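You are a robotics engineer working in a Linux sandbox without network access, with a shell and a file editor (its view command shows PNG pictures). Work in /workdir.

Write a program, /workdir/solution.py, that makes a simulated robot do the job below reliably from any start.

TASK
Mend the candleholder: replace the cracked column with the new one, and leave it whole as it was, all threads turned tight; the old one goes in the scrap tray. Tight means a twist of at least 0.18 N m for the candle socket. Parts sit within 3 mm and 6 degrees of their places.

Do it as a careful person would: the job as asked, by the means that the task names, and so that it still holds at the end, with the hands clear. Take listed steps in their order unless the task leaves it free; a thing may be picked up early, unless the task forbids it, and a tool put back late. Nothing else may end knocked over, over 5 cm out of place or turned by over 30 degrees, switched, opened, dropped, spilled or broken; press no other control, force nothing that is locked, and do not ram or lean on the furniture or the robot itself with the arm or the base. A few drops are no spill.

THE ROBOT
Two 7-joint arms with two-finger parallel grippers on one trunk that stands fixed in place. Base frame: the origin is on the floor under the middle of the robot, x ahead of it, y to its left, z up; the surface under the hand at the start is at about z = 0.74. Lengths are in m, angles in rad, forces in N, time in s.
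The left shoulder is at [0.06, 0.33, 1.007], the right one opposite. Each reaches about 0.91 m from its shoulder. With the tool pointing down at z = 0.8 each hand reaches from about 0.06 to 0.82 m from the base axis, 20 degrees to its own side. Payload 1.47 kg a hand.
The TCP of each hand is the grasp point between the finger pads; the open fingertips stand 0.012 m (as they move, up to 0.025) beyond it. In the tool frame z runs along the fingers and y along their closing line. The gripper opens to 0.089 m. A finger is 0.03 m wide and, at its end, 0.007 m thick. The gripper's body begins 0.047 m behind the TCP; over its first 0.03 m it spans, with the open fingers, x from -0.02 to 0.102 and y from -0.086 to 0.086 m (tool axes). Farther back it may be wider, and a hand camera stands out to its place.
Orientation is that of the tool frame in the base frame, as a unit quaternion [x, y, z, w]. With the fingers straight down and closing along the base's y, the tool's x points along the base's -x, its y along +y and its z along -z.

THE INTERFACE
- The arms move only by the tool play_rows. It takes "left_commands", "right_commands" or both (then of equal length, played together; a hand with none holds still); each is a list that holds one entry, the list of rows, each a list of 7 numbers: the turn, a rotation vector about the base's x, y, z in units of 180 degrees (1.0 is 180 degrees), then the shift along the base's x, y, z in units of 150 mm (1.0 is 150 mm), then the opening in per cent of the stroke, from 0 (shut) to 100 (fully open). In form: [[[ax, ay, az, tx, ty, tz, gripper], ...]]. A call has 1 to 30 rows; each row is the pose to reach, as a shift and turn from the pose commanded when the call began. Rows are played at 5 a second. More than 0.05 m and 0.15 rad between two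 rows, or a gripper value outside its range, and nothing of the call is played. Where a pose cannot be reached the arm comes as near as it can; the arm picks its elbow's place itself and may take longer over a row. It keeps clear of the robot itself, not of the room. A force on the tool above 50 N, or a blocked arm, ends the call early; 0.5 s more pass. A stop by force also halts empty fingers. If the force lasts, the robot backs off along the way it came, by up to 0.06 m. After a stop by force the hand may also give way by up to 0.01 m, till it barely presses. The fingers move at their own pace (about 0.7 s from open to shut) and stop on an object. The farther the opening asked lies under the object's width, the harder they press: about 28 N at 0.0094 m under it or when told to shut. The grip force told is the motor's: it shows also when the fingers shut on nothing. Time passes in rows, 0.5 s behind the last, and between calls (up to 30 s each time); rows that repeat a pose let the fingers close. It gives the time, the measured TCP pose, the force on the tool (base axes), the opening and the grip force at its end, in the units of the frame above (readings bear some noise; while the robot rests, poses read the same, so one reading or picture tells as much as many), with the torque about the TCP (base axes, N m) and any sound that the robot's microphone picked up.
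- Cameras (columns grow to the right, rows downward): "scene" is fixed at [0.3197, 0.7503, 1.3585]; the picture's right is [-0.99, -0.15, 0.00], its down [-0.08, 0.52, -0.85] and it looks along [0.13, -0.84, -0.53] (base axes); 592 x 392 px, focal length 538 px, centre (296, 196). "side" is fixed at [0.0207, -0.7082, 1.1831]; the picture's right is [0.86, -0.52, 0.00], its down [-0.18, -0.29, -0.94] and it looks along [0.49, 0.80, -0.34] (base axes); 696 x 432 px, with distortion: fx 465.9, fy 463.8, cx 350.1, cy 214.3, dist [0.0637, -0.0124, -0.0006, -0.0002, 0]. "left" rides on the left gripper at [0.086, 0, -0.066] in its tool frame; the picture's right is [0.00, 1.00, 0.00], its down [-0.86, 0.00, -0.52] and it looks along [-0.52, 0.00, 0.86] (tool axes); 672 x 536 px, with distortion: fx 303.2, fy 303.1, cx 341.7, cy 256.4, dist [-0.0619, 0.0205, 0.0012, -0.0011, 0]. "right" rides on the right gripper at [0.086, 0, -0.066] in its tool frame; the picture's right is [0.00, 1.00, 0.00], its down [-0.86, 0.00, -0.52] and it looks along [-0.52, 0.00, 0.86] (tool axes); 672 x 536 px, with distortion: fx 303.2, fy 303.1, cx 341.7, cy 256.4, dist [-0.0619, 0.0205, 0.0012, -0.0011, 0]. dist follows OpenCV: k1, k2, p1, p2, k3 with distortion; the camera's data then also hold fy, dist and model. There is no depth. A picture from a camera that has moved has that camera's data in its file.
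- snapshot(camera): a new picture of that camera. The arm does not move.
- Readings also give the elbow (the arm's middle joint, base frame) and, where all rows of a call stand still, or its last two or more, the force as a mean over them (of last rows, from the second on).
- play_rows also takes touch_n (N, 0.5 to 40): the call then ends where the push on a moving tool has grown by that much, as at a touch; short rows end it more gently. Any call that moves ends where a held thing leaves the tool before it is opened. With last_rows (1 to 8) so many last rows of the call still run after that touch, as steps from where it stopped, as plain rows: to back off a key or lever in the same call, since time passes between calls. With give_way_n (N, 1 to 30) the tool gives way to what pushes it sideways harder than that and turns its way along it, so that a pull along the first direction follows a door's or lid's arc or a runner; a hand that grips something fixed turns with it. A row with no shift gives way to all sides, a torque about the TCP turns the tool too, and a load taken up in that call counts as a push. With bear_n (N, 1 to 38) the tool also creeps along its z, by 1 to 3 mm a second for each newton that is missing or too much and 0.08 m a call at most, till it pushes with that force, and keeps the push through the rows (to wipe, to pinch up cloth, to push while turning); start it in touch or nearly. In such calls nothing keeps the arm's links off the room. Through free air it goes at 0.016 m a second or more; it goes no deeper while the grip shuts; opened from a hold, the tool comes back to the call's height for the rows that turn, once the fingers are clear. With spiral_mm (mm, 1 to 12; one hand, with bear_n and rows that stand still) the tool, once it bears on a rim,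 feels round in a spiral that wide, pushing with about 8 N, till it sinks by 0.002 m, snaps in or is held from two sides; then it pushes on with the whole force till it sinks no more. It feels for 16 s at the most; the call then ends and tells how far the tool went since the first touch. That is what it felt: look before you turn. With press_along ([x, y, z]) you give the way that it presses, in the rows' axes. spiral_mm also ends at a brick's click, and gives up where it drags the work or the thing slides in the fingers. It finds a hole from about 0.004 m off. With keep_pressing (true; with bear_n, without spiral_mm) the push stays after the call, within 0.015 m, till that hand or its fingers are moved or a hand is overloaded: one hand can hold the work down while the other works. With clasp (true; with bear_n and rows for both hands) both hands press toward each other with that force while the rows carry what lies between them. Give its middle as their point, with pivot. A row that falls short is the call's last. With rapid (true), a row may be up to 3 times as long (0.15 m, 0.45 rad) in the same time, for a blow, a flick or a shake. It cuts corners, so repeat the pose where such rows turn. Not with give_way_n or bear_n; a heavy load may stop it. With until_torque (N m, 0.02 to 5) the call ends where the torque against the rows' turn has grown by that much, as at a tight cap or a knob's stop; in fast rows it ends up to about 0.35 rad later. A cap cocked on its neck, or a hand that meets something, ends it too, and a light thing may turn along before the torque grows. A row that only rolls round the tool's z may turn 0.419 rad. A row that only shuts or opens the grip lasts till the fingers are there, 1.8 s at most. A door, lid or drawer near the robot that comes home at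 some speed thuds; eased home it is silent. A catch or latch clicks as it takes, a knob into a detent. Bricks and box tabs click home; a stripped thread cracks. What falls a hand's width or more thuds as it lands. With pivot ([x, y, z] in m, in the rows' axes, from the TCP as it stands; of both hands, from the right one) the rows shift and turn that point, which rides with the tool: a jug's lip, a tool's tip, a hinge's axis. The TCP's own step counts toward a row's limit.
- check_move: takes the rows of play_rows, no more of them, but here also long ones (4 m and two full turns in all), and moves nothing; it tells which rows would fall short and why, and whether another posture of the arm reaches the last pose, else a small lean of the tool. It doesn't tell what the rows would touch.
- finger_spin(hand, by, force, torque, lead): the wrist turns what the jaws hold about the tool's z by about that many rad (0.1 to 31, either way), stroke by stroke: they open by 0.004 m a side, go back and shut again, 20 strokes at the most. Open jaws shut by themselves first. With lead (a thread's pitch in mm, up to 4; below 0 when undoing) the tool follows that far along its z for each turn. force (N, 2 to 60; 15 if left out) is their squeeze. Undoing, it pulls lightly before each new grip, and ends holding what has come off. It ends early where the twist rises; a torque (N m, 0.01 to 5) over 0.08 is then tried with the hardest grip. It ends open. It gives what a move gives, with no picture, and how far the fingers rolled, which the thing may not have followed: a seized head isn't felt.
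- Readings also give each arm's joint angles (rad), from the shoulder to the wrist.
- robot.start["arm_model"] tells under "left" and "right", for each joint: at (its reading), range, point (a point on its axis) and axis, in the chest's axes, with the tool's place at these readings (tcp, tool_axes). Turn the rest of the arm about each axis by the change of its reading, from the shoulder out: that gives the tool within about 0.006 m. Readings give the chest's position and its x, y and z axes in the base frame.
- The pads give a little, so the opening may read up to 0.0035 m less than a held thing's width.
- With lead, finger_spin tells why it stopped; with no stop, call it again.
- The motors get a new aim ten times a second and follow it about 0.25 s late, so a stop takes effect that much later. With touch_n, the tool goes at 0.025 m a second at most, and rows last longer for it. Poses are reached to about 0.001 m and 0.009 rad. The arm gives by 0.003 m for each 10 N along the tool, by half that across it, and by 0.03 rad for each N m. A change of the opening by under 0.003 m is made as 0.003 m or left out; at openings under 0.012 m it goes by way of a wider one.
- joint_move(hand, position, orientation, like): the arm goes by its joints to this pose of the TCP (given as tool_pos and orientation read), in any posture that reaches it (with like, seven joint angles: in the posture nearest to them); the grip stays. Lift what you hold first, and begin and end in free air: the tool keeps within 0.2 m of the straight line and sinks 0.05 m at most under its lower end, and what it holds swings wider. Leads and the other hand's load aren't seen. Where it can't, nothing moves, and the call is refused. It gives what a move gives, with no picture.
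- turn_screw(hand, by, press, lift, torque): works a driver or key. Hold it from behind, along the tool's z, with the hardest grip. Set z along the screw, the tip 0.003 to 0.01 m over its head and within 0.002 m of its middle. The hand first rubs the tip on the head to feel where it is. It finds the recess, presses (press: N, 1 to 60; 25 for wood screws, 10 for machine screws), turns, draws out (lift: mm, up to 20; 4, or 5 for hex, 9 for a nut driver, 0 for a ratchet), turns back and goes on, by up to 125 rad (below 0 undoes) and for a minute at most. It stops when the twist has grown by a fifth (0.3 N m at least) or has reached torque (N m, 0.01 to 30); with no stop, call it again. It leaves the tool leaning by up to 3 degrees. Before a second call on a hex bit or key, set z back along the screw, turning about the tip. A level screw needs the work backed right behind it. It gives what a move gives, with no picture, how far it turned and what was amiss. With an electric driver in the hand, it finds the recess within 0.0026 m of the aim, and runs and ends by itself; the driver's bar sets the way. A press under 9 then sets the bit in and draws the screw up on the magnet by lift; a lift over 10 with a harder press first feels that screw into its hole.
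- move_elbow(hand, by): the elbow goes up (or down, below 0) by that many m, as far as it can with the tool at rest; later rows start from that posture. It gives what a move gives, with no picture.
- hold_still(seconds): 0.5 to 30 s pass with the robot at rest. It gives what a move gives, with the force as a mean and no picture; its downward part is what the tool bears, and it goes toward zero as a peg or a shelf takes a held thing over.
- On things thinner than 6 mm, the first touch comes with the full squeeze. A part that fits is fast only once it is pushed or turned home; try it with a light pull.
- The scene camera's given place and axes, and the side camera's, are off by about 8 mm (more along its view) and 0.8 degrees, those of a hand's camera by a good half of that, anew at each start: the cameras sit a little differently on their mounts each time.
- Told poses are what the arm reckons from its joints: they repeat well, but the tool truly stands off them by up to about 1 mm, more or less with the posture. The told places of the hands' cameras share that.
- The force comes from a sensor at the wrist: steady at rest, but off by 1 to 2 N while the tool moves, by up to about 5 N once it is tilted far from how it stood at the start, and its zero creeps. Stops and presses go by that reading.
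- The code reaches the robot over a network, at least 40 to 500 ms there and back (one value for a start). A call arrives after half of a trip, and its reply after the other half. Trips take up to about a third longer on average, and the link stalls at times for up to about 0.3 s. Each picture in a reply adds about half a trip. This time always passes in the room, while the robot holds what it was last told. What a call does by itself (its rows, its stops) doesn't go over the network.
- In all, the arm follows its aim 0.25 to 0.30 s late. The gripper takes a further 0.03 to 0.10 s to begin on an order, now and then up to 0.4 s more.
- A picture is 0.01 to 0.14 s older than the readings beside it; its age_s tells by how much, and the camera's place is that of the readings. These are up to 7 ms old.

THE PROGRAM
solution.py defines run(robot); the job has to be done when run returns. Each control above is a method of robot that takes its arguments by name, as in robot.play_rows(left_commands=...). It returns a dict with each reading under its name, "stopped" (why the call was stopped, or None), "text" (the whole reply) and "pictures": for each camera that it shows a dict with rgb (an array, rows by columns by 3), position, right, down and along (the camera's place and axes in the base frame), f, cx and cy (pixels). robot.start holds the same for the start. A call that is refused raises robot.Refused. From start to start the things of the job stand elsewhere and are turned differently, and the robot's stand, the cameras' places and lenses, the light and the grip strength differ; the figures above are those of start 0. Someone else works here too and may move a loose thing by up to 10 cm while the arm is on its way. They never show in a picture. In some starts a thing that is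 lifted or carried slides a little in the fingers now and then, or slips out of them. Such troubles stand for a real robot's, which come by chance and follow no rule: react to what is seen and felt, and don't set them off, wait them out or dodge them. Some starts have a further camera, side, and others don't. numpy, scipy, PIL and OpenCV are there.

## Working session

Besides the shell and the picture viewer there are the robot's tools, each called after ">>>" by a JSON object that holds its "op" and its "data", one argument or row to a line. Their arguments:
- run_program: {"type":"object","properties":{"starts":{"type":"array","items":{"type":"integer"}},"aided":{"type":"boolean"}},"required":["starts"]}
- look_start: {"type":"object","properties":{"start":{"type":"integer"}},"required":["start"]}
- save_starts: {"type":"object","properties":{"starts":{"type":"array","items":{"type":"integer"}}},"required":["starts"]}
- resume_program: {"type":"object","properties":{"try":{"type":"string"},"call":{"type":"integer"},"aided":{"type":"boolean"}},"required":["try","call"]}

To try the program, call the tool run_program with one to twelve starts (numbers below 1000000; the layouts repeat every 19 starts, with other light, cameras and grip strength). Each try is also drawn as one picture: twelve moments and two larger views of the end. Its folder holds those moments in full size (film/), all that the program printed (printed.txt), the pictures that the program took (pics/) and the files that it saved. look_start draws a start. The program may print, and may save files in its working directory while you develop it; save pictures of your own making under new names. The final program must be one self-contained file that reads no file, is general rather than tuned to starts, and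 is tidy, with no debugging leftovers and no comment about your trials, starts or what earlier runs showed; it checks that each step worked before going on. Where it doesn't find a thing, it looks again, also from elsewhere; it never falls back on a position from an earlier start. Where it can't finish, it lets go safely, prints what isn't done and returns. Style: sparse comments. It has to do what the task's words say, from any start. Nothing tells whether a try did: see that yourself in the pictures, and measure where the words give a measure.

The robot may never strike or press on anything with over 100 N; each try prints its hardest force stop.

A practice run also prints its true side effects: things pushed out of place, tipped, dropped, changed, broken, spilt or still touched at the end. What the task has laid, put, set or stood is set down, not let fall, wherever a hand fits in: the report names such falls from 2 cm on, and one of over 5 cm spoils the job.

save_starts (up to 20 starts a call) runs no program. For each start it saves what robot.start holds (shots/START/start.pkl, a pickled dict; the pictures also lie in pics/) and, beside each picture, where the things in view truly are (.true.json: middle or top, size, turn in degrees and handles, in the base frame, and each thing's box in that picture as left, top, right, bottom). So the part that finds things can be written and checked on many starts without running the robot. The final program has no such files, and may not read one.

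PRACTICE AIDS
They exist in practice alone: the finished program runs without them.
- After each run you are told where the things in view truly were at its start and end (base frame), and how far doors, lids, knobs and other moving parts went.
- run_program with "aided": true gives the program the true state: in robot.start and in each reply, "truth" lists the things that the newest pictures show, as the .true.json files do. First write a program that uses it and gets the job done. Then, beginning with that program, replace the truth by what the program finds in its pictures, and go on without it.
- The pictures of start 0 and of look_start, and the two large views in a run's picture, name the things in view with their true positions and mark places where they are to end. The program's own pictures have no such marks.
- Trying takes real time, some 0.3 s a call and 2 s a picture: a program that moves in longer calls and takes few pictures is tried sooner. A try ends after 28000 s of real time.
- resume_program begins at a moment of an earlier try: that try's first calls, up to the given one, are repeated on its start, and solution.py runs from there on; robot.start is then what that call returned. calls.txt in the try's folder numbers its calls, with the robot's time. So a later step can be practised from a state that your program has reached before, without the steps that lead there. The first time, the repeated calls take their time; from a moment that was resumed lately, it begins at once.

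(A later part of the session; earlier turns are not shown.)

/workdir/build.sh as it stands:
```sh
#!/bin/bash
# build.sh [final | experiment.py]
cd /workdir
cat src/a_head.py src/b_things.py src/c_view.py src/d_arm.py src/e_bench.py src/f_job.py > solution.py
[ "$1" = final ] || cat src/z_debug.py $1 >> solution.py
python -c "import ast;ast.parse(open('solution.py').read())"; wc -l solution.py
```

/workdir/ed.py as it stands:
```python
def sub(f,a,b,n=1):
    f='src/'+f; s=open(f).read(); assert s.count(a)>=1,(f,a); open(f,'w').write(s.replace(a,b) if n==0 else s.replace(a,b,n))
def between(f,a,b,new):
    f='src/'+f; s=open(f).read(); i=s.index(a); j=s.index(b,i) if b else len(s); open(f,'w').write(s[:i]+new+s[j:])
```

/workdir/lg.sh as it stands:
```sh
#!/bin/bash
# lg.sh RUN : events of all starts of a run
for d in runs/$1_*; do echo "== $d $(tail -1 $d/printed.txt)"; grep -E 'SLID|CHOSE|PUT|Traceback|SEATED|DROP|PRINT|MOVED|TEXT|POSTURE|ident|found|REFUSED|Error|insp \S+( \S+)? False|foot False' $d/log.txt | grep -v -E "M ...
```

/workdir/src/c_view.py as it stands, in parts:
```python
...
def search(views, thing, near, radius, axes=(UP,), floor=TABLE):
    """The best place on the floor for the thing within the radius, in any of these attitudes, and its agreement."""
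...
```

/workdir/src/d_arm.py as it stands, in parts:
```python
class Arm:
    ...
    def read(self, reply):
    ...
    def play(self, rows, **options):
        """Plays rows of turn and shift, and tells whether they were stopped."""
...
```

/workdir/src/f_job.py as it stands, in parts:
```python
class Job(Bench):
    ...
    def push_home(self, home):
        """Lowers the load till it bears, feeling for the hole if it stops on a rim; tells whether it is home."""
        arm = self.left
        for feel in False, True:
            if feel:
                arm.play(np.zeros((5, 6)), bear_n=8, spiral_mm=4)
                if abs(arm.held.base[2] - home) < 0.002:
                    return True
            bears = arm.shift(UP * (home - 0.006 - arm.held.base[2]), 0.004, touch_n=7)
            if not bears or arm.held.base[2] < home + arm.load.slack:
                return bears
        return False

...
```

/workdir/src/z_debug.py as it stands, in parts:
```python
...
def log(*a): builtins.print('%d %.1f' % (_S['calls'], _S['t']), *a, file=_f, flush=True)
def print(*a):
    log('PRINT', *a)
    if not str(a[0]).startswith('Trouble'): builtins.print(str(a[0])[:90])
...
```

>>> {"op": "run_program", "data": {
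  "starts": [44,64,65,66,67,68,69,70,71,72,73,74],
  "aided": true
}}

```text
start 44: the program ran to its end; ended at 549 s after 324 calls; force stops 0; side effects: none; picture: runs/030_start44/film.png
truly, at the start (base frame, m): marble foot middle [0.586, 0.256, 0.796], turned -122.0 degrees; new column middle [0.448, 0.124, 0.775], turned 161.0 degrees; brass gallery middle [0.586, 0.256, 0.846], turned -122.0 degrees; beeswax stub middle [0.586, 0.256, 0.889], turned -122.0 degrees; glass chimney middle [0.586, 0.256, 0.902], turned -122.0 degrees; candle socket middle [0.586, 0.256, 0.862], turned -122.0 degrees; cracked column middle [0.586, 0.256, 0.803], turned -122.0 degrees; lamp scrap top [0.48, -0.17, 0.744], turned -90.0 degrees; scrap tray middle [0.48, -0.17, 0.754], turned -90.0 degrees
truly, at the end (base frame, m): marble foot middle [0.586, 0.255, 0.796], turned -122.0 degrees; new column middle [0.586, 0.256, 0.803], turned 161.0 degrees; brass gallery middle [0.586, 0.255, 0.846], turned -106.0 degrees; beeswax stub middle [0.586, 0.255, 0.889], turned -123.0 degrees; glass chimney middle [0.586, 0.255, 0.902], turned -116.0 degrees; candle socket middle [0.586, 0.255, 0.862], turned -69.0 degrees; cracked column middle [0.48, -0.173, 0.779], turned -121.0 degrees; lamp scrap top [0.48, -0.17, 0.744], turned -90.0 degrees
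The candle socket took a twist of 0.35 N m.
The candleholder is mended.
t 548.6 calls 324 pics 67 cpu 21

start 64: the program ran to its end; ended at 548 s after 331 calls; force stops 0; side effects: none; picture: runs/030_start64/film.png
truly, at the start (base frame, m): marble foot middle [0.505, 0.253, 0.796], turned -77.0 degrees; new column middle [0.59, -0.051, 0.775], turned 115.0 degrees; brass gallery middle [0.505, 0.253, 0.846], turned -77.0 degrees; beeswax stub middle [0.505, 0.253, 0.889], turned -77.0 degrees; glass chimney middle [0.505, 0.253, 0.902], turned -77.0 degrees; candle socket middle [0.505, 0.253, 0.862], turned -77.0 degrees; cracked column middle [0.505, 0.253, 0.803], turned -77.0 degrees; lamp scrap top [0.53, -0.22, 0.744], turned -90.0 degrees; scrap tray middle [0.53, -0.22, 0.754], turned -90.0 degrees
truly, at the end (base frame, m): marble foot middle [0.505, 0.253, 0.796], turned -77.0 degrees; new column middle [0.506, 0.254, 0.803], turned 115.0 degrees; brass gallery middle [0.506, 0.253, 0.846], turned -87.0 degrees; beeswax stub middle [0.506, 0.253, 0.889], turned -77.0 degrees; glass chimney middle [0.505, 0.254, 0.902], turned -78.0 degrees; candle socket middle [0.505, 0.253, 0.862], turned 168.0 degrees; cracked column middle [0.528, -0.215, 0.779], turned -76.0 degrees; lamp scrap top [0.53, -0.22, 0.744], turned -90.0 degrees
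The candle socket took a twist of 0.30 N m.
The candleholder is mended.
t 548.2 calls 331 pics 73 cpu 22

start 65: the program ran to its end; ended at 665 s after 333 calls; force stops 0; side effects: none; picture: runs/030_start65/film.png
truly, at the start (base frame, m): marble foot middle [0.539, 0.045, 0.796], turned -117.0 degrees; new column middle [0.35, -0.089, 0.775], turned 76.0 degrees; brass gallery middle [0.539, 0.045, 0.846], turned -117.0 degrees; beeswax stub middle [0.539, 0.045, 0.889], turned -117.0 degrees; glass chimney middle [0.539, 0.045, 0.902], turned -117.0 degrees; candle socket middle [0.539, 0.045, 0.862], turned -117.0 degrees; cracked column middle [0.539, 0.045, 0.803], turned -117.0 degrees; lamp scrap top [0.43, -0.27, 0.744], turned -90.0 degrees; scrap tray middle [0.43, -0.27, 0.754], turned -90.0 degrees
truly, at the end (base frame, m): marble foot middle [0.54, 0.045, 0.796], turned -117.0 degrees; new column middle [0.541, 0.045, 0.803], turned 75.0 degrees; brass gallery middle [0.54, 0.045, 0.846], turned -102.0 degrees; beeswax stub middle [0.54, 0.045, 0.889], turned -118.0 degrees; glass chimney middle [0.54, 0.045, 0.902], turned -117.0 degrees; candle socket middle [0.54, 0.045, 0.862], turned 89.0 degrees; cracked column middle [0.428, -0.263, 0.779], turned -116.0 degrees; lamp scrap top [0.43, -0.27, 0.744], turned -90.0 degrees; scrap tray middle [0.43, -0.27, 0.754], turned -90.0 degrees
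The candle socket took a twist of 0.29 N m.
The candleholder is mended.
t 664.5 calls 333 pics 71 cpu 22

start 66: the program ran to its end; ended at 529 s after 323 calls; force stops 0; side effects: none; picture: runs/030_start66/film.png
truly, at the start (base frame, m): marble foot middle [0.517, 0.265, 0.796], turned -85.0 degrees; new column middle [0.297, 0.14, 0.775], turned -10.0 degrees; brass gallery middle [0.517, 0.265, 0.846], turned -85.0 degrees; beeswax stub middle [0.517, 0.265, 0.889], turned -85.0 degrees; glass chimney middle [0.517, 0.265, 0.902], turned -85.0 degrees; candle socket middle [0.517, 0.265, 0.862], turned -85.0 degrees; cracked column middle [0.517, 0.265, 0.803], turned -85.0 degrees; lamp scrap top [0.374, -0.063, 0.744], turned 71.0 degrees; scrap tray middle [0.374, -0.063, 0.754], turned 71.0 degrees; leaflet middle [0.78, 0.34, 0.873], turned -91.0 degrees
truly, at the end (base frame, m): marble foot middle [0.517, 0.265, 0.796], turned -84.0 degrees; new column middle [0.517, 0.265, 0.803], turned -15.0 degrees; brass gallery middle [0.516, 0.264, 0.846], turned -89.0 degrees; beeswax stub middle [0.517, 0.265, 0.889], turned -80.0 degrees; glass chimney middle [0.517, 0.264, 0.902], turned -86.0 degrees; candle socket middle [0.517, 0.265, 0.862], turned 153.0 degrees; cracked column middle [0.377, -0.068, 0.779], turned -96.0 degrees; lamp scrap top [0.374, -0.063, 0.744], turned 71.0 degrees
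The candle socket took a twist of 0.32 N m.
The candleholder is mended.
t 529.0 calls 323 pics 69 cpu 25

start 67: the program ran to its end; ended at 539 s after 315 calls; force stops 0; side effects: none; picture: runs/030_start67/film.png
truly, at the start (base frame, m): marble foot middle [0.559, 0.351, 0.796], turned -122.0 degrees; new column middle [0.554, 0.167, 0.775], turned 120.0 degrees; brass gallery middle [0.559, 0.351, 0.846], turned -122.0 degrees; beeswax stub middle [0.559, 0.351, 0.889], turned -122.0 degrees; glass chimney middle [0.559, 0.351, 0.902], turned -122.0 degrees; candle socket middle [0.559, 0.351, 0.862], turned -122.0 degrees; cracked column middle [0.559, 0.351, 0.803], turned -122.0 degrees; lamp scrap top [0.458, -0.006, 0.744], turned 37.0 degrees; scrap tray middle [0.458, -0.006, 0.754], turned 37.0 degrees
truly, at the end (base frame, m): marble foot middle [0.559, 0.351, 0.796], turned -123.0 degrees; new column middle [0.56, 0.35, 0.803], turned 120.0 degrees; brass gallery middle [0.559, 0.351, 0.846], turned -122.0 degrees; beeswax stub middle [0.56, 0.351, 0.889], turned -123.0 degrees; glass chimney middle [0.56, 0.352, 0.902], turned -123.0 degrees; candle socket middle [0.559, 0.351, 0.862], turned 41.0 degrees; cracked column middle [0.461, -0.012, 0.779], turned -123.0 degrees; lamp scrap top [0.458, -0.006, 0.744], turned 37.0 degrees
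The candle socket took a twist of 0.30 N m.
The candleholder is mended.
t 538.5 calls 315 pics 63 cpu 21

start 68: the program ran to its end; ended at 620 s after 343 calls; force stops 0; side effects: none; picture: runs/030_start68/film.png
truly, at the start (base frame, m): marble foot middle [0.517, 0.031, 0.796], turned -102.0 degrees; new column middle [0.399, -0.058, 0.775], turned -121.0 degrees; brass gallery middle [0.517, 0.031, 0.846], turned -102.0 degrees; beeswax stub middle [0.517, 0.031, 0.889], turned -102.0 degrees; glass chimney middle [0.517, 0.031, 0.902], turned -102.0 degrees; candle socket middle [0.517, 0.031, 0.862], turned -102.0 degrees; cracked column middle [0.517, 0.031, 0.803], turned -102.0 degrees; lamp scrap top [0.43, -0.27, 0.744], turned -90.0 degrees; scrap tray middle [0.43, -0.27, 0.754], turned -90.0 degrees
truly, at the end (base frame, m): marble foot middle [0.52, 0.032, 0.796], turned -99.0 degrees; new column middle [0.519, 0.031, 0.803], turned -119.0 degrees; brass gallery middle [0.52, 0.032, 0.846], turned 156.0 degrees; beeswax stub middle [0.52, 0.032, 0.889], turned -102.0 degrees; glass chimney middle [0.52, 0.032, 0.902], turned -102.0 degrees; candle socket middle [0.52, 0.032, 0.862], turned 79.0 degrees; cracked column middle [0.433, -0.264, 0.779], turned -103.0 degrees; lamp scrap top [0.43, -0.27, 0.744], turned -90.0 degrees; scrap tray middle [0.43, -0.27, 0.754], turned -90.0 degrees
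The candle socket took a twist of 0.33 N m.
The candleholder is mended.
t 620.4 calls 343 pics 71 cpu 22

start 69: the program ran to its end; ended at 607 s after 299 calls; force stops 0; side effects: none; picture: runs/030_start69/film.png
truly, at the start (base frame, m): marble foot middle [0.38, 0.071, 0.796], turned -101.0 degrees; new column middle [0.495, 0.193, 0.775], turned 73.0 degrees; brass gallery middle [0.38, 0.071, 0.846], turned -101.0 degrees; beeswax stub middle [0.38, 0.071, 0.889], turned -101.0 degrees; glass chimney middle [0.38, 0.071, 0.902], turned -101.0 degrees; candle socket middle [0.38, 0.071, 0.862], turned -101.0 degrees; cracked column middle [0.38, 0.071, 0.803], turned -101.0 degrees; lamp scrap top [0.38, -0.22, 0.744], turned -90.0 degrees; scrap tray middle [0.38, -0.22, 0.754], turned -90.0 degrees
truly, at the end (base frame, m): marble foot middle [0.38, 0.071, 0.796], turned -101.0 degrees; new column middle [0.38, 0.071, 0.803], turned 104.0 degrees; brass gallery middle [0.38, 0.071, 0.846], turned -101.0 degrees; beeswax stub middle [0.38, 0.071, 0.889], turned -101.0 degrees; glass chimney middle [0.38, 0.071, 0.902], turned -101.0 degrees; candle socket middle [0.38, 0.071, 0.862], turned 148.0 degrees; cracked column middle [0.38, -0.222, 0.779], turned -101.0 degrees; lamp scrap top [0.38, -0.22, 0.744], turned -90.0 degrees; scrap tray middle [0.38, -0.22, 0.754], turned -90.0 degrees
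The candle socket took a twist of 0.30 N m.
The candleholder is mended.
t 606.9 calls 299 pics 63 cpu 21

start 70: the program ran to its end; ended at 548 s after 296 calls; force stops 0; side effects: none; picture: runs/030_start70/film.png
truly, at the start (base frame, m): marble foot middle [0.434, 0.159, 0.796], turned -134.0 degrees; new column middle [0.587, 0.261, 0.775], turned 143.0 degrees; brass gallery middle [0.434, 0.159, 0.846], turned -134.0 degrees; beeswax stub middle [0.434, 0.159, 0.889], turned -134.0 degrees; glass chimney middle [0.434, 0.159, 0.902], turned -134.0 degrees; candle socket middle [0.434, 0.159, 0.862], turned -134.0 degrees; cracked column middle [0.434, 0.159, 0.803], turned -134.0 degrees; lamp scrap top [0.492, -0.027, 0.744], turned 124.0 degrees; scrap tray middle [0.492, -0.027, 0.754], turned 124.0 degrees
truly, at the end (base frame, m): marble foot middle [0.43, 0.162, 0.796], turned -127.0 degrees; new column middle [0.43, 0.162, 0.803], turned 150.0 degrees; brass gallery middle [0.43, 0.162, 0.846], turned -137.0 degrees; beeswax stub middle [0.43, 0.162, 0.889], turned -134.0 degrees; glass chimney middle [0.431, 0.163, 0.902], turned -134.0 degrees; candle socket middle [0.43, 0.162, 0.862], turned -177.0 degrees; cracked column middle [0.493, -0.027, 0.779], turned -134.0 degrees; lamp scrap top [0.492, -0.027, 0.744], turned 124.0 degrees
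The candle socket took a twist of 0.31 N m.
The candleholder is mended.
t 548.3 calls 296 pics 65 cpu 20

start 71: the program ran to its end; ended at 553 s after 315 calls; force stops 0; side effects: none; picture: runs/030_start71/film.png
truly, at the start (base frame, m): marble foot middle [0.323, 0.093, 0.796], turned -27.0 degrees; new column middle [0.355, -0.097, 0.775], turned 12.0 degrees; brass gallery middle [0.323, 0.093, 0.846], turned -27.0 degrees; beeswax stub middle [0.323, 0.093, 0.889], turned -27.0 degrees; glass chimney middle [0.323, 0.093, 0.902], turned -27.0 degrees; candle socket middle [0.323, 0.093, 0.862], turned -27.0 degrees; cracked column middle [0.323, 0.093, 0.803], turned -27.0 degrees; lamp scrap top [0.38, -0.27, 0.744], turned -90.0 degrees; scrap tray middle [0.38, -0.27, 0.754], turned -90.0 degrees; leaflet middle [0.73, 0.107, 0.873], turned -76.0 degrees
truly, at the end (base frame, m): marble foot middle [0.321, 0.095, 0.796], turned -19.0 degrees; new column middle [0.321, 0.096, 0.803], turned 19.0 degrees; brass gallery middle [0.321, 0.095, 0.846], turned -19.0 degrees; beeswax stub middle [0.321, 0.096, 0.889], turned -28.0 degrees; glass chimney middle [0.321, 0.096, 0.902], turned -27.0 degrees; candle socket middle [0.321, 0.095, 0.862], turned -23.0 degrees; cracked column middle [0.372, -0.257, 0.779], turned -27.0 degrees; lamp scrap top [0.38, -0.27, 0.744], turned -90.0 degrees; scrap tray middle [0.38, -0.27, 0.754], turned -90.0 degrees
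The candle socket took a twist of 0.30 N m.
The candleholder is mended.
t 552.9 calls 315 pics 64 cpu 19

start 72: the program ran to its end; ended at 584 s after 296 calls; force stops 0; side effects: none; picture: runs/030_start72/film.png
truly, at the start (base frame, m): marble foot middle [0.448, 0.167, 0.796], turned -124.0 degrees; new column middle [0.263, 0.035, 0.775], turned -98.0 degrees; brass gallery middle [0.448, 0.167, 0.846], turned -124.0 degrees; beeswax stub middle [0.448, 0.167, 0.889], turned -124.0 degrees; glass chimney middle [0.448, 0.167, 0.902], turned -124.0 degrees; candle socket middle [0.448, 0.167, 0.862], turned -124.0 degrees; cracked column middle [0.448, 0.167, 0.803], turned -124.0 degrees; lamp scrap top [0.38, -0.17, 0.744], turned -90.0 degrees; scrap tray middle [0.38, -0.17, 0.754], turned -90.0 degrees; leaflet middle [0.741, 0.165, 0.873], turned -91.0 degrees
truly, at the end (base frame, m): marble foot middle [0.448, 0.167, 0.796], turned -124.0 degrees; new column middle [0.448, 0.168, 0.803], turned -98.0 degrees; brass gallery middle [0.449, 0.168, 0.846], turned 157.0 degrees; beeswax stub middle [0.448, 0.167, 0.889], turned -124.0 degrees; glass chimney middle [0.449, 0.168, 0.902], turned -124.0 degrees; candle socket middle [0.448, 0.167, 0.862], turned 124.0 degrees; cracked column middle [0.38, -0.177, 0.779], turned -124.0 degrees; lamp scrap top [0.38, -0.17, 0.744], turned -90.0 degrees
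The candle socket took a twist of 0.32 N m.
The candleholder is mended.
t 584.1 calls 296 pics 64 cpu 21

start 73: the program ran to its end; ended at 629 s after 299 calls; force stops 0; side effects: none; picture: runs/030_start73/film.png
truly, at the start (base frame, m): marble foot middle [0.514, 0.244, 0.796], turned -61.0 degrees; new column middle [0.533, 0.03, 0.775], turned -97.0 degrees; brass gallery middle [0.514, 0.244, 0.846], turned -61.0 degrees; beeswax stub middle [0.514, 0.244, 0.889], turned -61.0 degrees; glass chimney middle [0.514, 0.244, 0.902], turned -61.0 degrees; candle socket middle [0.514, 0.244, 0.862], turned -61.0 degrees; cracked column middle [0.514, 0.244, 0.803], turned -61.0 degrees; lamp scrap top [0.48, -0.17, 0.744], turned -90.0 degrees; scrap tray middle [0.48, -0.17, 0.754], turned -90.0 degrees; leaflet middle [0.784, 0.128, 0.873], turned -100.0 degrees
truly, at the end (base frame, m): marble foot middle [0.515, 0.246, 0.796], turned -58.0 degrees; new column middle [0.515, 0.246, 0.803], turned -96.0 degrees; brass gallery middle [0.515, 0.247, 0.846], turned -59.0 degrees; beeswax stub middle [0.515, 0.246, 0.889], turned -61.0 degrees; glass chimney middle [0.516, 0.246, 0.902], turned -61.0 degrees; candle socket middle [0.515, 0.246, 0.862], turned -180.0 degrees; cracked column middle [0.481, -0.177, 0.779], turned -60.0 degrees
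The candle socket took a twist of 0.31 N m.
The candleholder is mended.
t 628.5 calls 299 pics 63 cpu 20

start 74: the program ran to its end; ended at 536 s after 314 calls; force stops 0; side effects: none; picture: runs/030_start74/film.png
truly, at the start (base frame, m): marble foot middle [0.465, 0.195, 0.796], turned -75.0 degrees; new column middle [0.535, 0.035, 0.775], turned 115.0 degrees; brass gallery middle [0.465, 0.195, 0.846], turned -75.0 degrees; beeswax stub middle [0.465, 0.195, 0.889], turned -75.0 degrees; glass chimney middle [0.465, 0.195, 0.902], turned -75.0 degrees; candle socket middle [0.465, 0.195, 0.862], turned -75.0 degrees; cracked column middle [0.465, 0.195, 0.803], turned -75.0 degrees; lamp scrap top [0.43, -0.22, 0.744], turned -90.0 degrees
truly, at the end (base frame, m): marble foot middle [0.466, 0.201, 0.796], turned -76.0 degrees; new column middle [0.466, 0.201, 0.803], turned 129.0 degrees; brass gallery middle [0.466, 0.201, 0.846], turned -76.0 degrees; beeswax stub middle [0.466, 0.201, 0.889], turned -14.0 degrees; glass chimney middle [0.466, 0.2, 0.902], turned -75.0 degrees; candle socket middle [0.466, 0.201, 0.862], turned 175.0 degrees; cracked column middle [0.426, -0.221, 0.779], turned -90.0 degrees; lamp scrap top [0.43, -0.22, 0.744], turned -90.0 degrees
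The candle socket took a twist of 0.27 N m.
The candleholder is mended.
t 536.0 calls 314 pics 63 cpu 20
```

```bash
cd /workdir; cat > lg2.sh <<'E'
#!/bin/bash
./lg.sh $1 ${2:-150} | grep -v -E "unbent|SEATED candle socket None 1|took a twist|since the first touch" | sed -e 's/array//g' -e 's/np.float64//g' -e 's/ pics.*//' | awk '/MOVED marble/{f=$1} !(/MOVED (new|brass|candle|cracked|beeswax|glass)/ && $1==f)'
E
chmod +x lg2.sh; ./lg2.sh 030 | head -70; for s in 70 71 74; do grep -o -E "^[0-9]+ |footyaw.*" runs/030_start$s/log.txt | grep footyaw | awk '{if($2!=p)print; p=$2}' | sed "s/'//g" | cut -c1-90 | tr '\n' ';'; echo; done
```

```text
== runs/030_start44 t 548.6 calls 324
26 62.5 SLID glass chimney [-0.2 -0.1 50.4] tilt 0 w 0.0472 z 0.8894 [park, carry, travel]
164 308.0 MOVED new column [0.448, 0.124, 0.775] -> [0.463, 0.049, 0.775] 160.0 tilt 0 hand [0.4486, 0.1193, 0.855] [fetch, pick, sight_part, travel]
== runs/030_start64 t 548.2 calls 331
121 219.9 SLID brass gallery [ 1.1 -0.7 13.9] tilt 0 w 0.0592 z 0.7629 [park, set_down, shift]
== runs/030_start65 t 664.5 calls 333
== runs/030_start66 t 529.0 calls 323
42 89.5 SLID beeswax stub [-2.6 -0.2 59.5] tilt 0 w 0.0 z 0.8295 [park, carry, travel]
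42 89.5 TEXT [stopped in row 13 (left hand): the held thing left the tool] [park, carry, travel]
43 90.6 PRINT Trouble with the candle: it is not in the fingers.
54 107.6 ident candle True (([0.37, 0.35, 0.77]), ([0., 0., 1.]), ([-0.4, -1.9, 0. ])) true tilt 0 15
54 107.6 found candle loose
133 234.8 SLID candle socket [ 0. -1.5 23.3] tilt 0 w 0.0296 z 0.7833 [park, set_down, shift]
185 325.8 SLID new column [-1.4 -0.4 12.8] tilt 1 w 0.052 z 0.9488 [assemble, travel]
== runs/030_start67 t 538.5 calls 315
== runs/030_start68 t 620.4 calls 343
297 549.4 SEATED candle socket (([0.52, 0.03, 0.86]), (0.13124106627785648)) 1 60
== runs/030_start69 t 606.9 calls 299
103 225.9 SLID candle socket [ 0.6 0.7 24.6] tilt 0 w 0.0292 z 0.8336 [park, carry, travel]
123 269.5 SLID brass gallery [-1.6 -0.2 16.3] tilt 1 w 0.06 z 0.7883 [park, carry, travel]
178 387.4 SLID brass gallery [ 1.3 1.1 15.2] tilt 1 w 0.06 z 0.8692 [assemble, travel]
== runs/030_start70 t 548.3 calls 296
197 383.6 MOVED marble foot [0.434, 0.159, 0.796] -> [0.428, 0.162, 0.797] -124.0 tilt 0 hand [0.427, 0.162, 0.891] [assemble, push_home]
== runs/030_start71 t 552.9 calls 315
== runs/030_start72 t 584.1 calls 296
165 354.9 MOVED brass gallery [0.272, 0.176, 0.748] -> [0.301, 0.236, 0.748] 157.0 tilt 0 hand [0.2723, 0.1771, 0.8019] [fetch, pick, sight_part, trav
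== runs/030_start73 t 628.5 calls 299
== runs/030_start74 t 536.0 calls 314
218 384.4 MOVED marble foot [0.464, 0.196, 0.797] -> [0.465, 0.201, 0.796] -74.0 tilt 0 hand [0.4648, 0.2002, 0.8901] [assemble, screw_on, roll]
footyaw -134.0 [fetch, take_off, reach_down, go];footyaw -124.0 [assemble, push_home];footyaw -126.0 [assemble, screw_on, tighten, roll];footyaw -127.0 [assemble, screw_on, tighten, roll];
footyaw -27.0 [fetch, take_off, reach_down, go];footyaw -26.0 [fetch, take_off, unscrew, roll];footyaw -19.0 [assemble, push_home];
footyaw -75.0 [fetch, take_off, reach_down, go];footyaw -69.0 [assemble, push_home];footyaw -74.0 [assemble, screw_on, roll];footyaw -75.0 [assemble, screw_on, tighten, roll];footyaw -76.0 [assemble, screw_on, tighten, roll];
```

```bash
cd /workdir && for d in runs/027_* runs/029_* runs/030_*; do python - "$d" <<'E'
import re,sys
d=sys.argv[1]; L=open(d+'/log.txt').read().split('\n'); name=None; 
for i,l in enumerate(L):
    m=re.search(r'insp (.*?) True (\[.*?\]).*err (\[.*?\])',l)
    if m: name,base,err=m[1],m[2],m[3]
    m=re.search(r'foot True \[.*?\] (\[.*?\])',l)
    if m: ferr=m[1]
    if 'since the first touch' in l:
        p=re.search(r'True (\[.*?\])',L[i-1]); w=re.search(r'touch: (\[.*?\])',l)[1]
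        print(d[5:],name,'z',p and p[1],'went',w,'sank' in l,'err',re.sub(' +',' ',err),'foot',re.sub(' +',' ',ferr)[:11])
E
done; grep -h -E "touch_n': 7.*push_home.*" runs/030_*/log.txt | grep -E "w 0.0(2[89]|30)" | grep -o -E "True \[[0-9., ]+\]" | awk '{print $4}' | sort | tr '\n' ' '
```

```text
027_start60 candle socket z [0.3637, 0.0357, 0.8965] went [0.001, -0.0012, -0.001] False err [-1.1 -1.1 1. ] foot [ -0.6 -0.8
027_start61 candle z [0.3909, 0.1484, 0.9303] went [-0.0007, 0.0007, -0.0194] True err [-0.1 -1.1 0.5] foot [ 0.7 -1.5 
029_start44 chimney z [0.5863, 0.2545, 0.9634] went [-0.0001, -0.0002, -0.0008] False err [-0.1 -0.8 17.5] foot [ -1. -1. -
029_start51 new column z [0.4354, 0.1579, 0.8927] went [-0.0014, -0.0002, -0.0702] False err [-0.1 -0.7 0.2] foot [ 0. -0.8 -
029_start51 gallery z [0.4361, 0.1575, 0.875] went [-0.0013, 0.0004, -0.0137] True err [ 0. -0.6 0.1] foot [ -0. -0.7 
029_start51 candle socket z [0.435, 0.1579, 0.8954] went [0.0003, 0.0005, -0.0011] False err [-0.3 -0.9 -0.4] foot [ -0. -0.8 
029_start61 candle socket z [0.3856, 0.1512, 0.8966] went [-0.0009, 0.0014, -0.0061] True err [0.2 0.1 0.1] foot [ -0.4 -1. 
029_start61 candle z [0.3877, 0.1513, 0.9288] went [0.0, 0.0004, -0.0002] False err [-0.8 -0.3 0. ] foot [ 0.8 -1.6 
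030_start68 candle socket z [0.5168, 0.032, 0.8945] went [0.0016, 0.0014, -0.0003] False err [0.5 1.4 0.6] foot [ 0.1 0.7 -
030_start70 new column z [0.4342, 0.1596, 0.8926] went [-0.0002, -0.0007, -0.0395] False err [-0.8 -1.2 0.7] foot [ -0.8 -0.3
030_start70 candle socket z None went [-0.0069, 0.0031, -0.0004] False err [-0.9 -0.3 -0.1] foot [ -0.8 -0.2
030_start71 candle socket z [0.323, 0.0935, 0.8963] went [-0.0014, 0.0015, -0.0005] False err [-0.7 0.4 0.3] foot [ -1. 0. -4
030_start73 new column z [0.5147, 0.2464, 0.8824] went [-0.0007, -0.0004, -0.0726] True err [-0. 0.9 -0.1] foot [ 0.7 0.5 -
030_start74 candle socket z [0.4654, 0.1935, 0.896] went [-0.0008, 0.0022, -0.0008] False err [-0.1 -0.6 0.5] foot [ -0.1 -1.4
0.8903] 0.8908] 0.8909] 0.8915] 0.8916] 0.8917] 0.891] 0.891] 0.8945] 0.8963] 0.8965] 
```

```bash
cd /workdir && python - <<'E'
exec(open('ed.py').read())
sub('f_job.py','''        for feel in False, True:
            if feel:
                arm.play(np.zeros((5, 6)), bear_n=8, spiral_mm=4)
''','''        for feel in None, {'give_way_n': 2}, {'spiral_mm': 4}:
            if feel:
                arm.play(np.zeros((10, 6)), bear_n=8, **feel)
''')
E
./build.sh
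```

```text
1365 solution.py
```

>>> {"op": "run_program", "data": {
  "starts": [70,51,75,76,77,78,79,80,81,82,83,84],
  "aided": true
}}

```text
start 70: the program ran to its end; ended at 552 s after 314 calls; force stops 0; side effects: none; picture: runs/031_start70/film.png
truly, at the start (base frame, m): marble foot middle [0.434, 0.159, 0.796], turned -134.0 degrees; new column middle [0.587, 0.261, 0.775], turned 143.0 degrees; brass gallery middle [0.434, 0.159, 0.846], turned -134.0 degrees; beeswax stub middle [0.434, 0.159, 0.889], turned -134.0 degrees; glass chimney middle [0.434, 0.159, 0.902], turned -134.0 degrees; candle socket middle [0.434, 0.159, 0.862], turned -134.0 degrees; cracked column middle [0.434, 0.159, 0.803], turned -134.0 degrees; lamp scrap top [0.492, -0.027, 0.744], turned 124.0 degrees; scrap tray middle [0.492, -0.027, 0.754], turned 124.0 degrees
truly, at the end (base frame, m): marble foot middle [0.434, 0.159, 0.796], turned -132.0 degrees; new column middle [0.435, 0.159, 0.803], turned 144.0 degrees; brass gallery middle [0.434, 0.159, 0.846], turned 106.0 degrees; beeswax stub middle [0.434, 0.159, 0.889], turned -124.0 degrees; glass chimney middle [0.434, 0.158, 0.902], turned -140.0 degrees; candle socket middle [0.434, 0.159, 0.862], turned 160.0 degrees; cracked column middle [0.492, -0.028, 0.779], turned -134.0 degrees; lamp scrap top [0.492, -0.027, 0.744], turned 124.0 degrees
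The candle socket took a twist of 0.38 N m.
The candleholder is mended.
t 551.6 calls 314 pics 65 cpu 19

start 51: the program ran to its end; ended at 914 s after 344 calls; force stops 0; side effects: lamp chimney broken; picture: runs/031_start51/film.png
truly, at the start (base frame, m): marble foot middle [0.434, 0.159, 0.796], turned -134.0 degrees; new column middle [0.587, 0.261, 0.775], turned 143.0 degrees; brass gallery middle [0.434, 0.159, 0.846], turned -134.0 degrees; beeswax stub middle [0.434, 0.159, 0.889], turned -134.0 degrees; glass chimney middle [0.434, 0.159, 0.902], turned -134.0 degrees; candle socket middle [0.434, 0.159, 0.862], turned -134.0 degrees; cracked column middle [0.434, 0.159, 0.803], turned -134.0 degrees; lamp scrap top [0.492, -0.027, 0.744], turned 124.0 degrees; scrap tray middle [0.492, -0.027, 0.754], turned 124.0 degrees
truly, at the end (base frame, m): marble foot middle [0.434, 0.157, 0.796], turned -132.0 degrees; new column middle [0.434, 0.157, 0.803], turned 142.0 degrees; brass gallery middle [0.433, 0.156, 0.846], turned -132.0 degrees; beeswax stub middle [0.434, 0.157, 0.889], turned -134.0 degrees; glass chimney middle [2.294, -7.03, -59.973], turned -103.0 degrees; candle socket middle [0.434, 0.157, 0.862], turned -172.0 degrees; cracked column middle [0.496, -0.028, 0.779], turned -132.0 degrees; lamp scrap top [0.492, -0.027, 0.744], turned 124.0 degrees
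The candle socket took a twist of 0.38 N m.
Stopped: the chimney is not to be seen within reach. Not done:
t 913.9 calls 344 pics 81 cpu 310

start 75: the program ran to its end; ended at 602 s after 331 calls; force stops 0; side effects: none; picture: runs/031_start75/film.png
truly, at the start (base frame, m): marble foot middle [0.618, 0.159, 0.796], turned -37.0 degrees; new column middle [0.374, 0.035, 0.775], turned 120.0 degrees; brass gallery middle [0.618, 0.159, 0.846], turned -37.0 degrees; beeswax stub middle [0.618, 0.159, 0.889], turned -37.0 degrees; glass chimney middle [0.618, 0.159, 0.902], turned -37.0 degrees; candle socket middle [0.618, 0.159, 0.862], turned -37.0 degrees; cracked column middle [0.618, 0.159, 0.803], turned -37.0 degrees; lamp scrap top [0.445, -0.133, 0.744], turned -110.0 degrees; scrap tray middle [0.445, -0.133, 0.754], turned -110.0 degrees
truly, at the end (base frame, m): marble foot middle [0.617, 0.161, 0.796], turned -38.0 degrees; new column middle [0.616, 0.161, 0.803], turned 119.0 degrees; brass gallery middle [0.617, 0.161, 0.846], turned -39.0 degrees; beeswax stub middle [0.617, 0.161, 0.889], turned -99.0 degrees; glass chimney middle [0.617, 0.161, 0.902], turned -38.0 degrees; candle socket middle [0.617, 0.161, 0.862], turned 145.0 degrees; cracked column middle [0.44, -0.137, 0.779], turned -52.0 degrees; lamp scrap top [0.445, -0.133, 0.744], turned -110.0 degrees
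The candle socket took a twist of 0.34 N m.
The candleholder is mended.
t 601.6 calls 331 pics 69 cpu 20

start 76: the program ran to its end; ended at 623 s after 318 calls; force stops 0; side effects: none; picture: runs/031_start76/film.png
truly, at the start (base frame, m): marble foot middle [0.417, 0.191, 0.796], turned -71.0 degrees; new column middle [0.281, 0.152, 0.775], turned 31.0 degrees; brass gallery middle [0.417, 0.191, 0.846], turned -71.0 degrees; beeswax stub middle [0.417, 0.191, 0.889], turned -71.0 degrees; glass chimney middle [0.417, 0.191, 0.902], turned -71.0 degrees; candle socket middle [0.417, 0.191, 0.862], turned -71.0 degrees; cracked column middle [0.417, 0.191, 0.803], turned -71.0 degrees; lamp scrap top [0.38, -0.22, 0.744], turned -90.0 degrees; scrap tray middle [0.38, -0.22, 0.754], turned -90.0 degrees
truly, at the end (base frame, m): marble foot middle [0.417, 0.191, 0.796], turned -71.0 degrees; new column middle [0.416, 0.191, 0.803], turned 34.0 degrees; brass gallery middle [0.416, 0.191, 0.846], turned -70.0 degrees; beeswax stub middle [0.417, 0.19, 0.889], turned -75.0 degrees; glass chimney middle [0.416, 0.192, 0.902], turned -68.0 degrees; candle socket middle [0.417, 0.191, 0.862], turned -106.0 degrees; cracked column middle [0.374, -0.225, 0.779], turned -72.0 degrees; lamp scrap top [0.38, -0.22, 0.744], turned -90.0 degrees; scrap tray middle [0.38, -0.22, 0.754], turned -90.0 degrees
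The candle socket took a twist of 0.31 N m.
The candleholder is mended.
t 622.4 calls 318 pics 64 cpu 20

start 77: the program ran to its end; ended at 549 s after 316 calls; force stops 0; side effects: none; picture: runs/031_start77/film.png
truly, at the start (base frame, m): marble foot middle [0.326, 0.03, 0.796], turned -56.0 degrees; new column middle [0.317, -0.222, 0.775], turned -170.0 degrees; brass gallery middle [0.326, 0.03, 0.846], turned -56.0 degrees; beeswax stub middle [0.326, 0.03, 0.889], turned -56.0 degrees; glass chimney middle [0.326, 0.03, 0.902], turned -56.0 degrees; candle socket middle [0.326, 0.03, 0.862], turned -56.0 degrees; cracked column middle [0.326, 0.03, 0.803], turned -56.0 degrees; lamp scrap top [0.504, -0.07, 0.744], turned -18.0 degrees; scrap tray middle [0.504, -0.07, 0.754], turned -18.0 degrees
truly, at the end (base frame, m): marble foot middle [0.33, 0.03, 0.796], turned -61.0 degrees; new column middle [0.329, 0.03, 0.803], turned -174.0 degrees; brass gallery middle [0.33, 0.03, 0.846], turned -106.0 degrees; beeswax stub middle [0.329, 0.03, 0.889], turned -56.0 degrees; glass chimney middle [0.33, 0.031, 0.902], turned -60.0 degrees; candle socket middle [0.33, 0.03, 0.862], turned 176.0 degrees; cracked column middle [0.5, -0.073, 0.779], turned -57.0 degrees; lamp scrap top [0.504, -0.07, 0.744], turned -18.0 degrees
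The candle socket took a twist of 0.34 N m.
The candleholder is mended.
t 548.5 calls 316 pics 65 cpu 20

start 78: the program ran to its end; ended at 677 s after 347 calls; force stops 0; side effects: none; picture: runs/031_start78/film.png
truly, at the start (base frame, m): marble foot middle [0.441, 0.143, 0.796], turned -106.0 degrees; new column middle [0.317, 0.036, 0.775], turned -170.0 degrees; brass gallery middle [0.441, 0.143, 0.846], turned -106.0 degrees; beeswax stub middle [0.441, 0.143, 0.889], turned -106.0 degrees; glass chimney middle [0.441, 0.143, 0.902], turned -106.0 degrees; candle socket middle [0.441, 0.143, 0.862], turned -106.0 degrees; cracked column middle [0.441, 0.143, 0.803], turned -106.0 degrees; lamp scrap top [0.38, -0.27, 0.744], turned -90.0 degrees; scrap tray middle [0.38, -0.27, 0.754], turned -90.0 degrees
truly, at the end (base frame, m): marble foot middle [0.442, 0.143, 0.796], turned -106.0 degrees; new column middle [0.442, 0.143, 0.803], turned -166.0 degrees; brass gallery middle [0.442, 0.143, 0.846], turned -109.0 degrees; beeswax stub middle [0.442, 0.143, 0.889], turned -105.0 degrees; glass chimney middle [0.443, 0.143, 0.902], turned -111.0 degrees; candle socket middle [0.442, 0.143, 0.862], turned 142.0 degrees; cracked column middle [0.371, -0.261, 0.779], turned -105.0 degrees; lamp scrap top [0.38, -0.27, 0.744], turned -90.0 degrees; scrap tray middle [0.38, -0.27, 0.754], turned -90.0 degrees
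The candle socket took a twist of 0.30 N m.
The candleholder is mended.
t 677.3 calls 347 pics 76 cpu 26

start 79: the program ran to its end; ended at 534 s after 304 calls; force stops 0; side effects: none; picture: runs/031_start79/film.png
truly, at the start (base frame, m): marble foot middle [0.363, 0.036, 0.796], turned -96.0 degrees; new column middle [0.483, 0.146, 0.775], turned 120.0 degrees; brass gallery middle [0.363, 0.036, 0.846], turned -96.0 degrees; beeswax stub middle [0.363, 0.036, 0.889], turned -96.0 degrees; glass chimney middle [0.363, 0.036, 0.902], turned -96.0 degrees; candle socket middle [0.363, 0.036, 0.862], turned -96.0 degrees; cracked column middle [0.363, 0.036, 0.803], turned -96.0 degrees; lamp scrap top [0.385, -0.131, 0.744], turned -152.0 degrees; scrap tray middle [0.385, -0.131, 0.754], turned -152.0 degrees
truly, at the end (base frame, m): marble foot middle [0.363, 0.036, 0.796], turned -96.0 degrees; new column middle [0.364, 0.037, 0.803], turned 120.0 degrees; brass gallery middle [0.363, 0.036, 0.846], turned -96.0 degrees; beeswax stub middle [0.363, 0.036, 0.889], turned -97.0 degrees; glass chimney middle [0.364, 0.037, 0.902], turned -96.0 degrees; candle socket middle [0.363, 0.036, 0.862], turned -127.0 degrees; cracked column middle [0.383, -0.133, 0.779], turned -97.0 degrees; lamp scrap top [0.385, -0.131, 0.744], turned -152.0 degrees
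The candle socket took a twist of 0.38 N m.
The candleholder is mended.
t 534.2 calls 304 pics 63 cpu 19

start 80: the program ran to its end; ended at 505 s after 298 calls; force stops 0; side effects: none; picture: runs/031_start80/film.png
truly, at the start (base frame, m): marble foot middle [0.386, 0.154, 0.796], turned -168.0 degrees; new column middle [0.47, 0.026, 0.775], turned -154.0 degrees; brass gallery middle [0.386, 0.154, 0.846], turned -168.0 degrees; beeswax stub middle [0.386, 0.154, 0.889], turned -168.0 degrees; glass chimney middle [0.386, 0.154, 0.902], turned -168.0 degrees; candle socket middle [0.386, 0.154, 0.862], turned -168.0 degrees; cracked column middle [0.386, 0.154, 0.803], turned -168.0 degrees; lamp scrap top [0.38, -0.17, 0.744], turned -90.0 degrees; scrap tray middle [0.38, -0.17, 0.754], turned -90.0 degrees; leaflet middle [0.684, 0.14, 0.873], turned -107.0 degrees
truly, at the end (base frame, m): marble foot middle [0.387, 0.154, 0.796], turned -168.0 degrees; new column middle [0.388, 0.154, 0.803], turned -94.0 degrees; brass gallery middle [0.388, 0.154, 0.846], turned 176.0 degrees; beeswax stub middle [0.387, 0.154, 0.889], turned -168.0 degrees; glass chimney middle [0.388, 0.154, 0.902], turned -168.0 degrees; candle socket middle [0.387, 0.154, 0.862], turned 70.0 degrees; cracked column middle [0.38, -0.177, 0.779], turned -168.0 degrees; lamp scrap top [0.38, -0.17, 0.744], turned -90.0 degrees
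The candle socket took a twist of 0.33 N m.
The candleholder is mended.
t 504.8 calls 298 pics 66 cpu 22

start 81: the program ran to its end; ended at 513 s after 299 calls; force stops 0; side effects: none; picture: runs/031_start81/film.png
truly, at the start (base frame, m): marble foot middle [0.372, 0.162, 0.796], turned -82.0 degrees; new column middle [0.448, 0.004, 0.775], turned -128.0 degrees; brass gallery middle [0.372, 0.162, 0.846], turned -82.0 degrees; beeswax stub middle [0.372, 0.162, 0.889], turned -82.0 degrees; glass chimney middle [0.372, 0.162, 0.902], turned -82.0 degrees; candle socket middle [0.372, 0.162, 0.862], turned -82.0 degrees; cracked column middle [0.372, 0.162, 0.803], turned -82.0 degrees; lamp scrap top [0.38, -0.17, 0.744], turned -90.0 degrees; scrap tray middle [0.38, -0.17, 0.754], turned -90.0 degrees
truly, at the end (base frame, m): marble foot middle [0.373, 0.163, 0.796], turned -85.0 degrees; new column middle [0.373, 0.163, 0.803], turned -131.0 degrees; brass gallery middle [0.373, 0.163, 0.846], turned -55.0 degrees; beeswax stub middle [0.373, 0.163, 0.889], turned -81.0 degrees; glass chimney middle [0.372, 0.163, 0.902], turned -83.0 degrees; candle socket middle [0.373, 0.163, 0.862], turned 113.0 degrees; cracked column middle [0.38, -0.178, 0.779], turned -82.0 degrees; lamp scrap top [0.38, -0.17, 0.744], turned -90.0 degrees
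The candle socket took a twist of 0.30 N m.
The candleholder is mended.
t 512.9 calls 299 pics 63 cpu 20

start 82: the program ran to its end; ended at 570 s after 305 calls; force stops 0; side effects: none; picture: runs/031_start82/film.png
truly, at the start (base frame, m): marble foot middle [0.586, 0.256, 0.796], turned -122.0 degrees; new column middle [0.448, 0.124, 0.775], turned 161.0 degrees; brass gallery middle [0.586, 0.256, 0.846], turned -122.0 degrees; beeswax stub middle [0.586, 0.256, 0.889], turned -122.0 degrees; glass chimney middle [0.586, 0.256, 0.902], turned -122.0 degrees; candle socket middle [0.586, 0.256, 0.862], turned -122.0 degrees; cracked column middle [0.586, 0.256, 0.803], turned -122.0 degrees; lamp scrap top [0.48, -0.17, 0.744], turned -90.0 degrees; scrap tray middle [0.48, -0.17, 0.754], turned -90.0 degrees
truly, at the end (base frame, m): marble foot middle [0.586, 0.256, 0.796], turned -122.0 degrees; new column middle [0.587, 0.256, 0.803], turned 161.0 degrees; brass gallery middle [0.587, 0.256, 0.846], turned 88.0 degrees; beeswax stub middle [0.587, 0.256, 0.889], turned -121.0 degrees; glass chimney middle [0.588, 0.257, 0.902], turned -121.0 degrees; candle socket middle [0.586, 0.256, 0.862], turned 83.0 degrees; cracked column middle [0.48, -0.172, 0.779], turned -121.0 degrees; lamp scrap top [0.48, -0.17, 0.744], turned -90.0 degrees
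The candle socket took a twist of 0.43 N m.
The candleholder is mended.
t 569.7 calls 305 pics 63 cpu 20

start 83: the program ran to its end; ended at 611 s after 343 calls; force stops 0; side effects: none; picture: runs/031_start83/film.png
truly, at the start (base frame, m): marble foot middle [0.505, 0.253, 0.796], turned -77.0 degrees; new column middle [0.59, -0.052, 0.775], turned 115.0 degrees; brass gallery middle [0.505, 0.253, 0.846], turned -77.0 degrees; beeswax stub middle [0.505, 0.253, 0.889], turned -77.0 degrees; glass chimney middle [0.505, 0.253, 0.902], turned -77.0 degrees; candle socket middle [0.505, 0.253, 0.862], turned -77.0 degrees; cracked column middle [0.505, 0.253, 0.803], turned -77.0 degrees; lamp scrap top [0.53, -0.22, 0.744], turned -90.0 degrees
truly, at the end (base frame, m): marble foot middle [0.506, 0.252, 0.796], turned -76.0 degrees; new column middle [0.506, 0.252, 0.803], turned 114.0 degrees; brass gallery middle [0.507, 0.252, 0.846], turned -2.0 degrees; beeswax stub middle [0.506, 0.252, 0.889], turned -78.0 degrees; glass chimney middle [0.507, 0.252, 0.902], turned -78.0 degrees; candle socket middle [0.506, 0.252, 0.862], turned 148.0 degrees; cracked column middle [0.533, -0.212, 0.779], turned -75.0 degrees; lamp scrap top [0.53, -0.22, 0.744], turned -90.0 degrees
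The candle socket took a twist of 0.35 N m.
The candleholder is mended.
t 610.6 calls 343 pics 73 cpu 22

start 84: the program ran to its end; ended at 632 s after 345 calls; force stops 0; side effects: none; picture: runs/031_start84/film.png
truly, at the start (base frame, m): marble foot middle [0.539, 0.044, 0.796], turned -117.0 degrees; new column middle [0.35, -0.089, 0.775], turned 76.0 degrees; brass gallery middle [0.539, 0.044, 0.846], turned -117.0 degrees; beeswax stub middle [0.539, 0.044, 0.889], turned -117.0 degrees; glass chimney middle [0.539, 0.044, 0.902], turned -117.0 degrees; candle socket middle [0.539, 0.044, 0.862], turned -117.0 degrees; cracked column middle [0.539, 0.044, 0.803], turned -117.0 degrees; lamp scrap top [0.43, -0.27, 0.744], turned -90.0 degrees; scrap tray middle [0.43, -0.27, 0.754], turned -90.0 degrees
truly, at the end (base frame, m): marble foot middle [0.539, 0.044, 0.796], turned -117.0 degrees; new column middle [0.54, 0.044, 0.803], turned 76.0 degrees; brass gallery middle [0.54, 0.044, 0.846], turned 108.0 degrees; beeswax stub middle [0.539, 0.044, 0.889], turned -118.0 degrees; glass chimney middle [0.541, 0.044, 0.902], turned -117.0 degrees; candle socket middle [0.539, 0.044, 0.862], turned 92.0 degrees; cracked column middle [0.433, -0.264, 0.779], turned -117.0 degrees; lamp scrap top [0.43, -0.27, 0.744], turned -90.0 degrees; scrap tray middle [0.43, -0.27, 0.754], turned -90.0 degrees
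The candle socket took a twist of 0.33 N m.
The candleholder is mended.
t 631.4 calls 345 pics 73 cpu 21
```

```bash
cd /workdir; ./lg2.sh 031 | head -50; grep -n "DONE assemble candle$" runs/031_start51/log.txt; awk '$1>=285 && $1<=320' runs/031_start51/log.txt | sed -e "s/'//g" -e 's/  */ /g' | cut -c1-230 | head -30
```

```text
== runs/031_start51 t 913.9 calls 344
110 225.5 MOVED glass chimney [0.433, 0.338, 0.8] -> [0.474, 0.25, 0.8] -133.0 tilt 0 hand [0.434, 0.1568, 0.8999] [fetch, take_off, sight_holder, cir
204 395.2 MOVED glass chimney [0.474, 0.25, 0.8] -> [0.286, 0.327, 0.769] 129.0 tilt 101 hand [0.4344, 0.1562, 0.9211] [assemble, travel]
205 395.2 MOVED glass chimney [0.286, 0.327, 0.769] -> [0.227, 0.341, 0.676] -5.0 tilt 125 hand [0.4344, 0.1562, 0.9211] [assemble]
206 396.9 MOVED glass chimney [0.227, 0.341, 0.676] -> [2.294, -7.03, -59.973] -103.0 tilt 63 hand [0.4335, 0.1572, 0.9208] [assemble, settle, go]
206 396.9 TEXT [heard: crash] [assemble, settle, go]
295 550.2 PRINT Trouble with the chimney: it is not where it was.
322 761.2 ident chimney False False true tilt 63 71
329 798.8 ident chimney False False true tilt 63 74
336 839.0 ident chimney False False true tilt 63 77
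343 879.5 ident chimney False False true tilt 63 80
343 879.5 PRINT Stopped: the chimney is not to be seen within reach. Not done: fit the chimney
== runs/031_start70 t 551.6 calls 314
310 545.6 SLID glass chimney [-0.2 -0.3 45.7] tilt 0 w 0.0488 z 0.9477 [assemble, push_home, shift]
== runs/031_start75 t 601.6 calls 331
123 240.9 SLID brass gallery [ 0. -0.6 8.1] tilt 0 w 0.0585 z 0.7881 [park, carry, travel]
125 244.9 MOVED brass gallery [0.641, 0.384, 0.754] -> [0.641, 0.384, 0.748] -158.0 tilt 0 hand [0.6409, 0.3838, 0.7615] [park, set_down, release, jaw
187 359.6 MOVED brass gallery [0.618, 0.158, 0.85] -> [0.618, 0.158, 0.846] -38.0 tilt 0 hand [0.6182, 0.1585, 0.8648] [assemble, release, jaws]
210 407.1 SLID candle socket [-0.3 0.3 38.6] tilt 0 w 0.0287 z 0.9056 [assemble, push_home]
212 409.7 MOVED new column [0.618, 0.158, 0.803] -> [0.616, 0.161, 0.803] 119.0 tilt 0 hand [0.6202, 0.1594, 0.9104] [assemble, draw_off, shift]
212 409.7 MOVED brass gallery [0.619, 0.157, 0.846] -> [0.617, 0.161, 0.846] -39.0 tilt 0 hand [0.6202, 0.1594, 0.9104] [assemble, draw_off, shift]
213 411.0 PRINT Trouble with the candle socket: it does not go home.
216 416.0 insp candle socket False [ 0.13 0.64 43.62] lean -0.0 err [-0.6 -0.9 13.7] 46
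== runs/031_start76 t 622.4 calls 318
113 232.2 SLID candle socket [-0.7 -1.4 23.4] tilt 0 w 0.0295 z 0.8494 [park, carry, travel]
311 608.1 SLID glass chimney [-0.7 -1.5 44.5] tilt 0 w 0.0497 z 1.0235 [assemble, settle, go]
== runs/031_start77 t 548.5 calls 316
== runs/031_start78 t 677.3 calls 347
125 259.9 TEXT [stopped in row 8 (left hand): the held thing left the tool] [fetch, take_off, draw_off, shift]
127 262.4 PRINT Trouble with the gallery: it is not in the fingers.
134 276.9 found gallery on seat
168 352.6 SLID cracked column [ 0.4 0.2 12.4] tilt 1 w 0.0519 z 0.8674 [discard, carry, travel]
228 456.0 TEXT [stopped in row 4 (left hand): the held thing left the tool] [fetch, pick, shift]
229 457.5 PRINT Trouble with the candle socket: it is not in the fingers.
240 478.3 ident candle socket True (([0.38, 0.3 , 0.76]), ([0., 0., 1.]), ([-0.3, 0.5, 0. ])) true tilt 0 52
240 478.3 found candle socket loose
339 660.9 SLID glass chimney [ 1. 0.5 48.5] tilt 0 w 0.0484 z 1.0645 [assemble, travel]
== runs/031_start79 t 534.2 calls 304
== runs/031_start80 t 504.8 calls 298
167 308.1 MOVED brass gallery [0.24, 0.096, 0.748] -> [0.284, 0.121, 0.748] 101.0 tilt 0 hand [0.2399, 0.0966, 0.8015] [fetch, pick, sight_part, trave
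== runs/031_start81 t 512.9 calls 299
== runs/031_start82 t 569.7 calls 305
== runs/031_start83 t 610.6 calls 343
== runs/031_start84 t 631.4 calls 345
127 248.7 SLID brass gallery [ 1.2 -0.7 15.7] tilt 0 w 0.0588 z 0.7887 [park, carry, travel]
108:292 544.7 DONE assemble candle
286 535.3 foot True [434.04 156.11] [ 0. -0.9 -46. ]
288 539.4 . {touch_n: 5} False [0.4332, 0.1552, 0.938] F [-0.1, -0.2, 0.2] Tz 0.01 w 0.0215 j7 -1.164 footyaw -132.0 [assemble, go]
289 542.1 . {touch_n: 7} True [0.4335, 0.1556, 0.9109] F [-0.3, 0.1, 1.0] Tz 0.0 w 0.0215 j7 -1.159 footyaw -132.0 [assemble, push_home, shift]
292 544.7 DONE assemble candle
295 550.2 PRINT Trouble with the chimney: it is not where it was.
```

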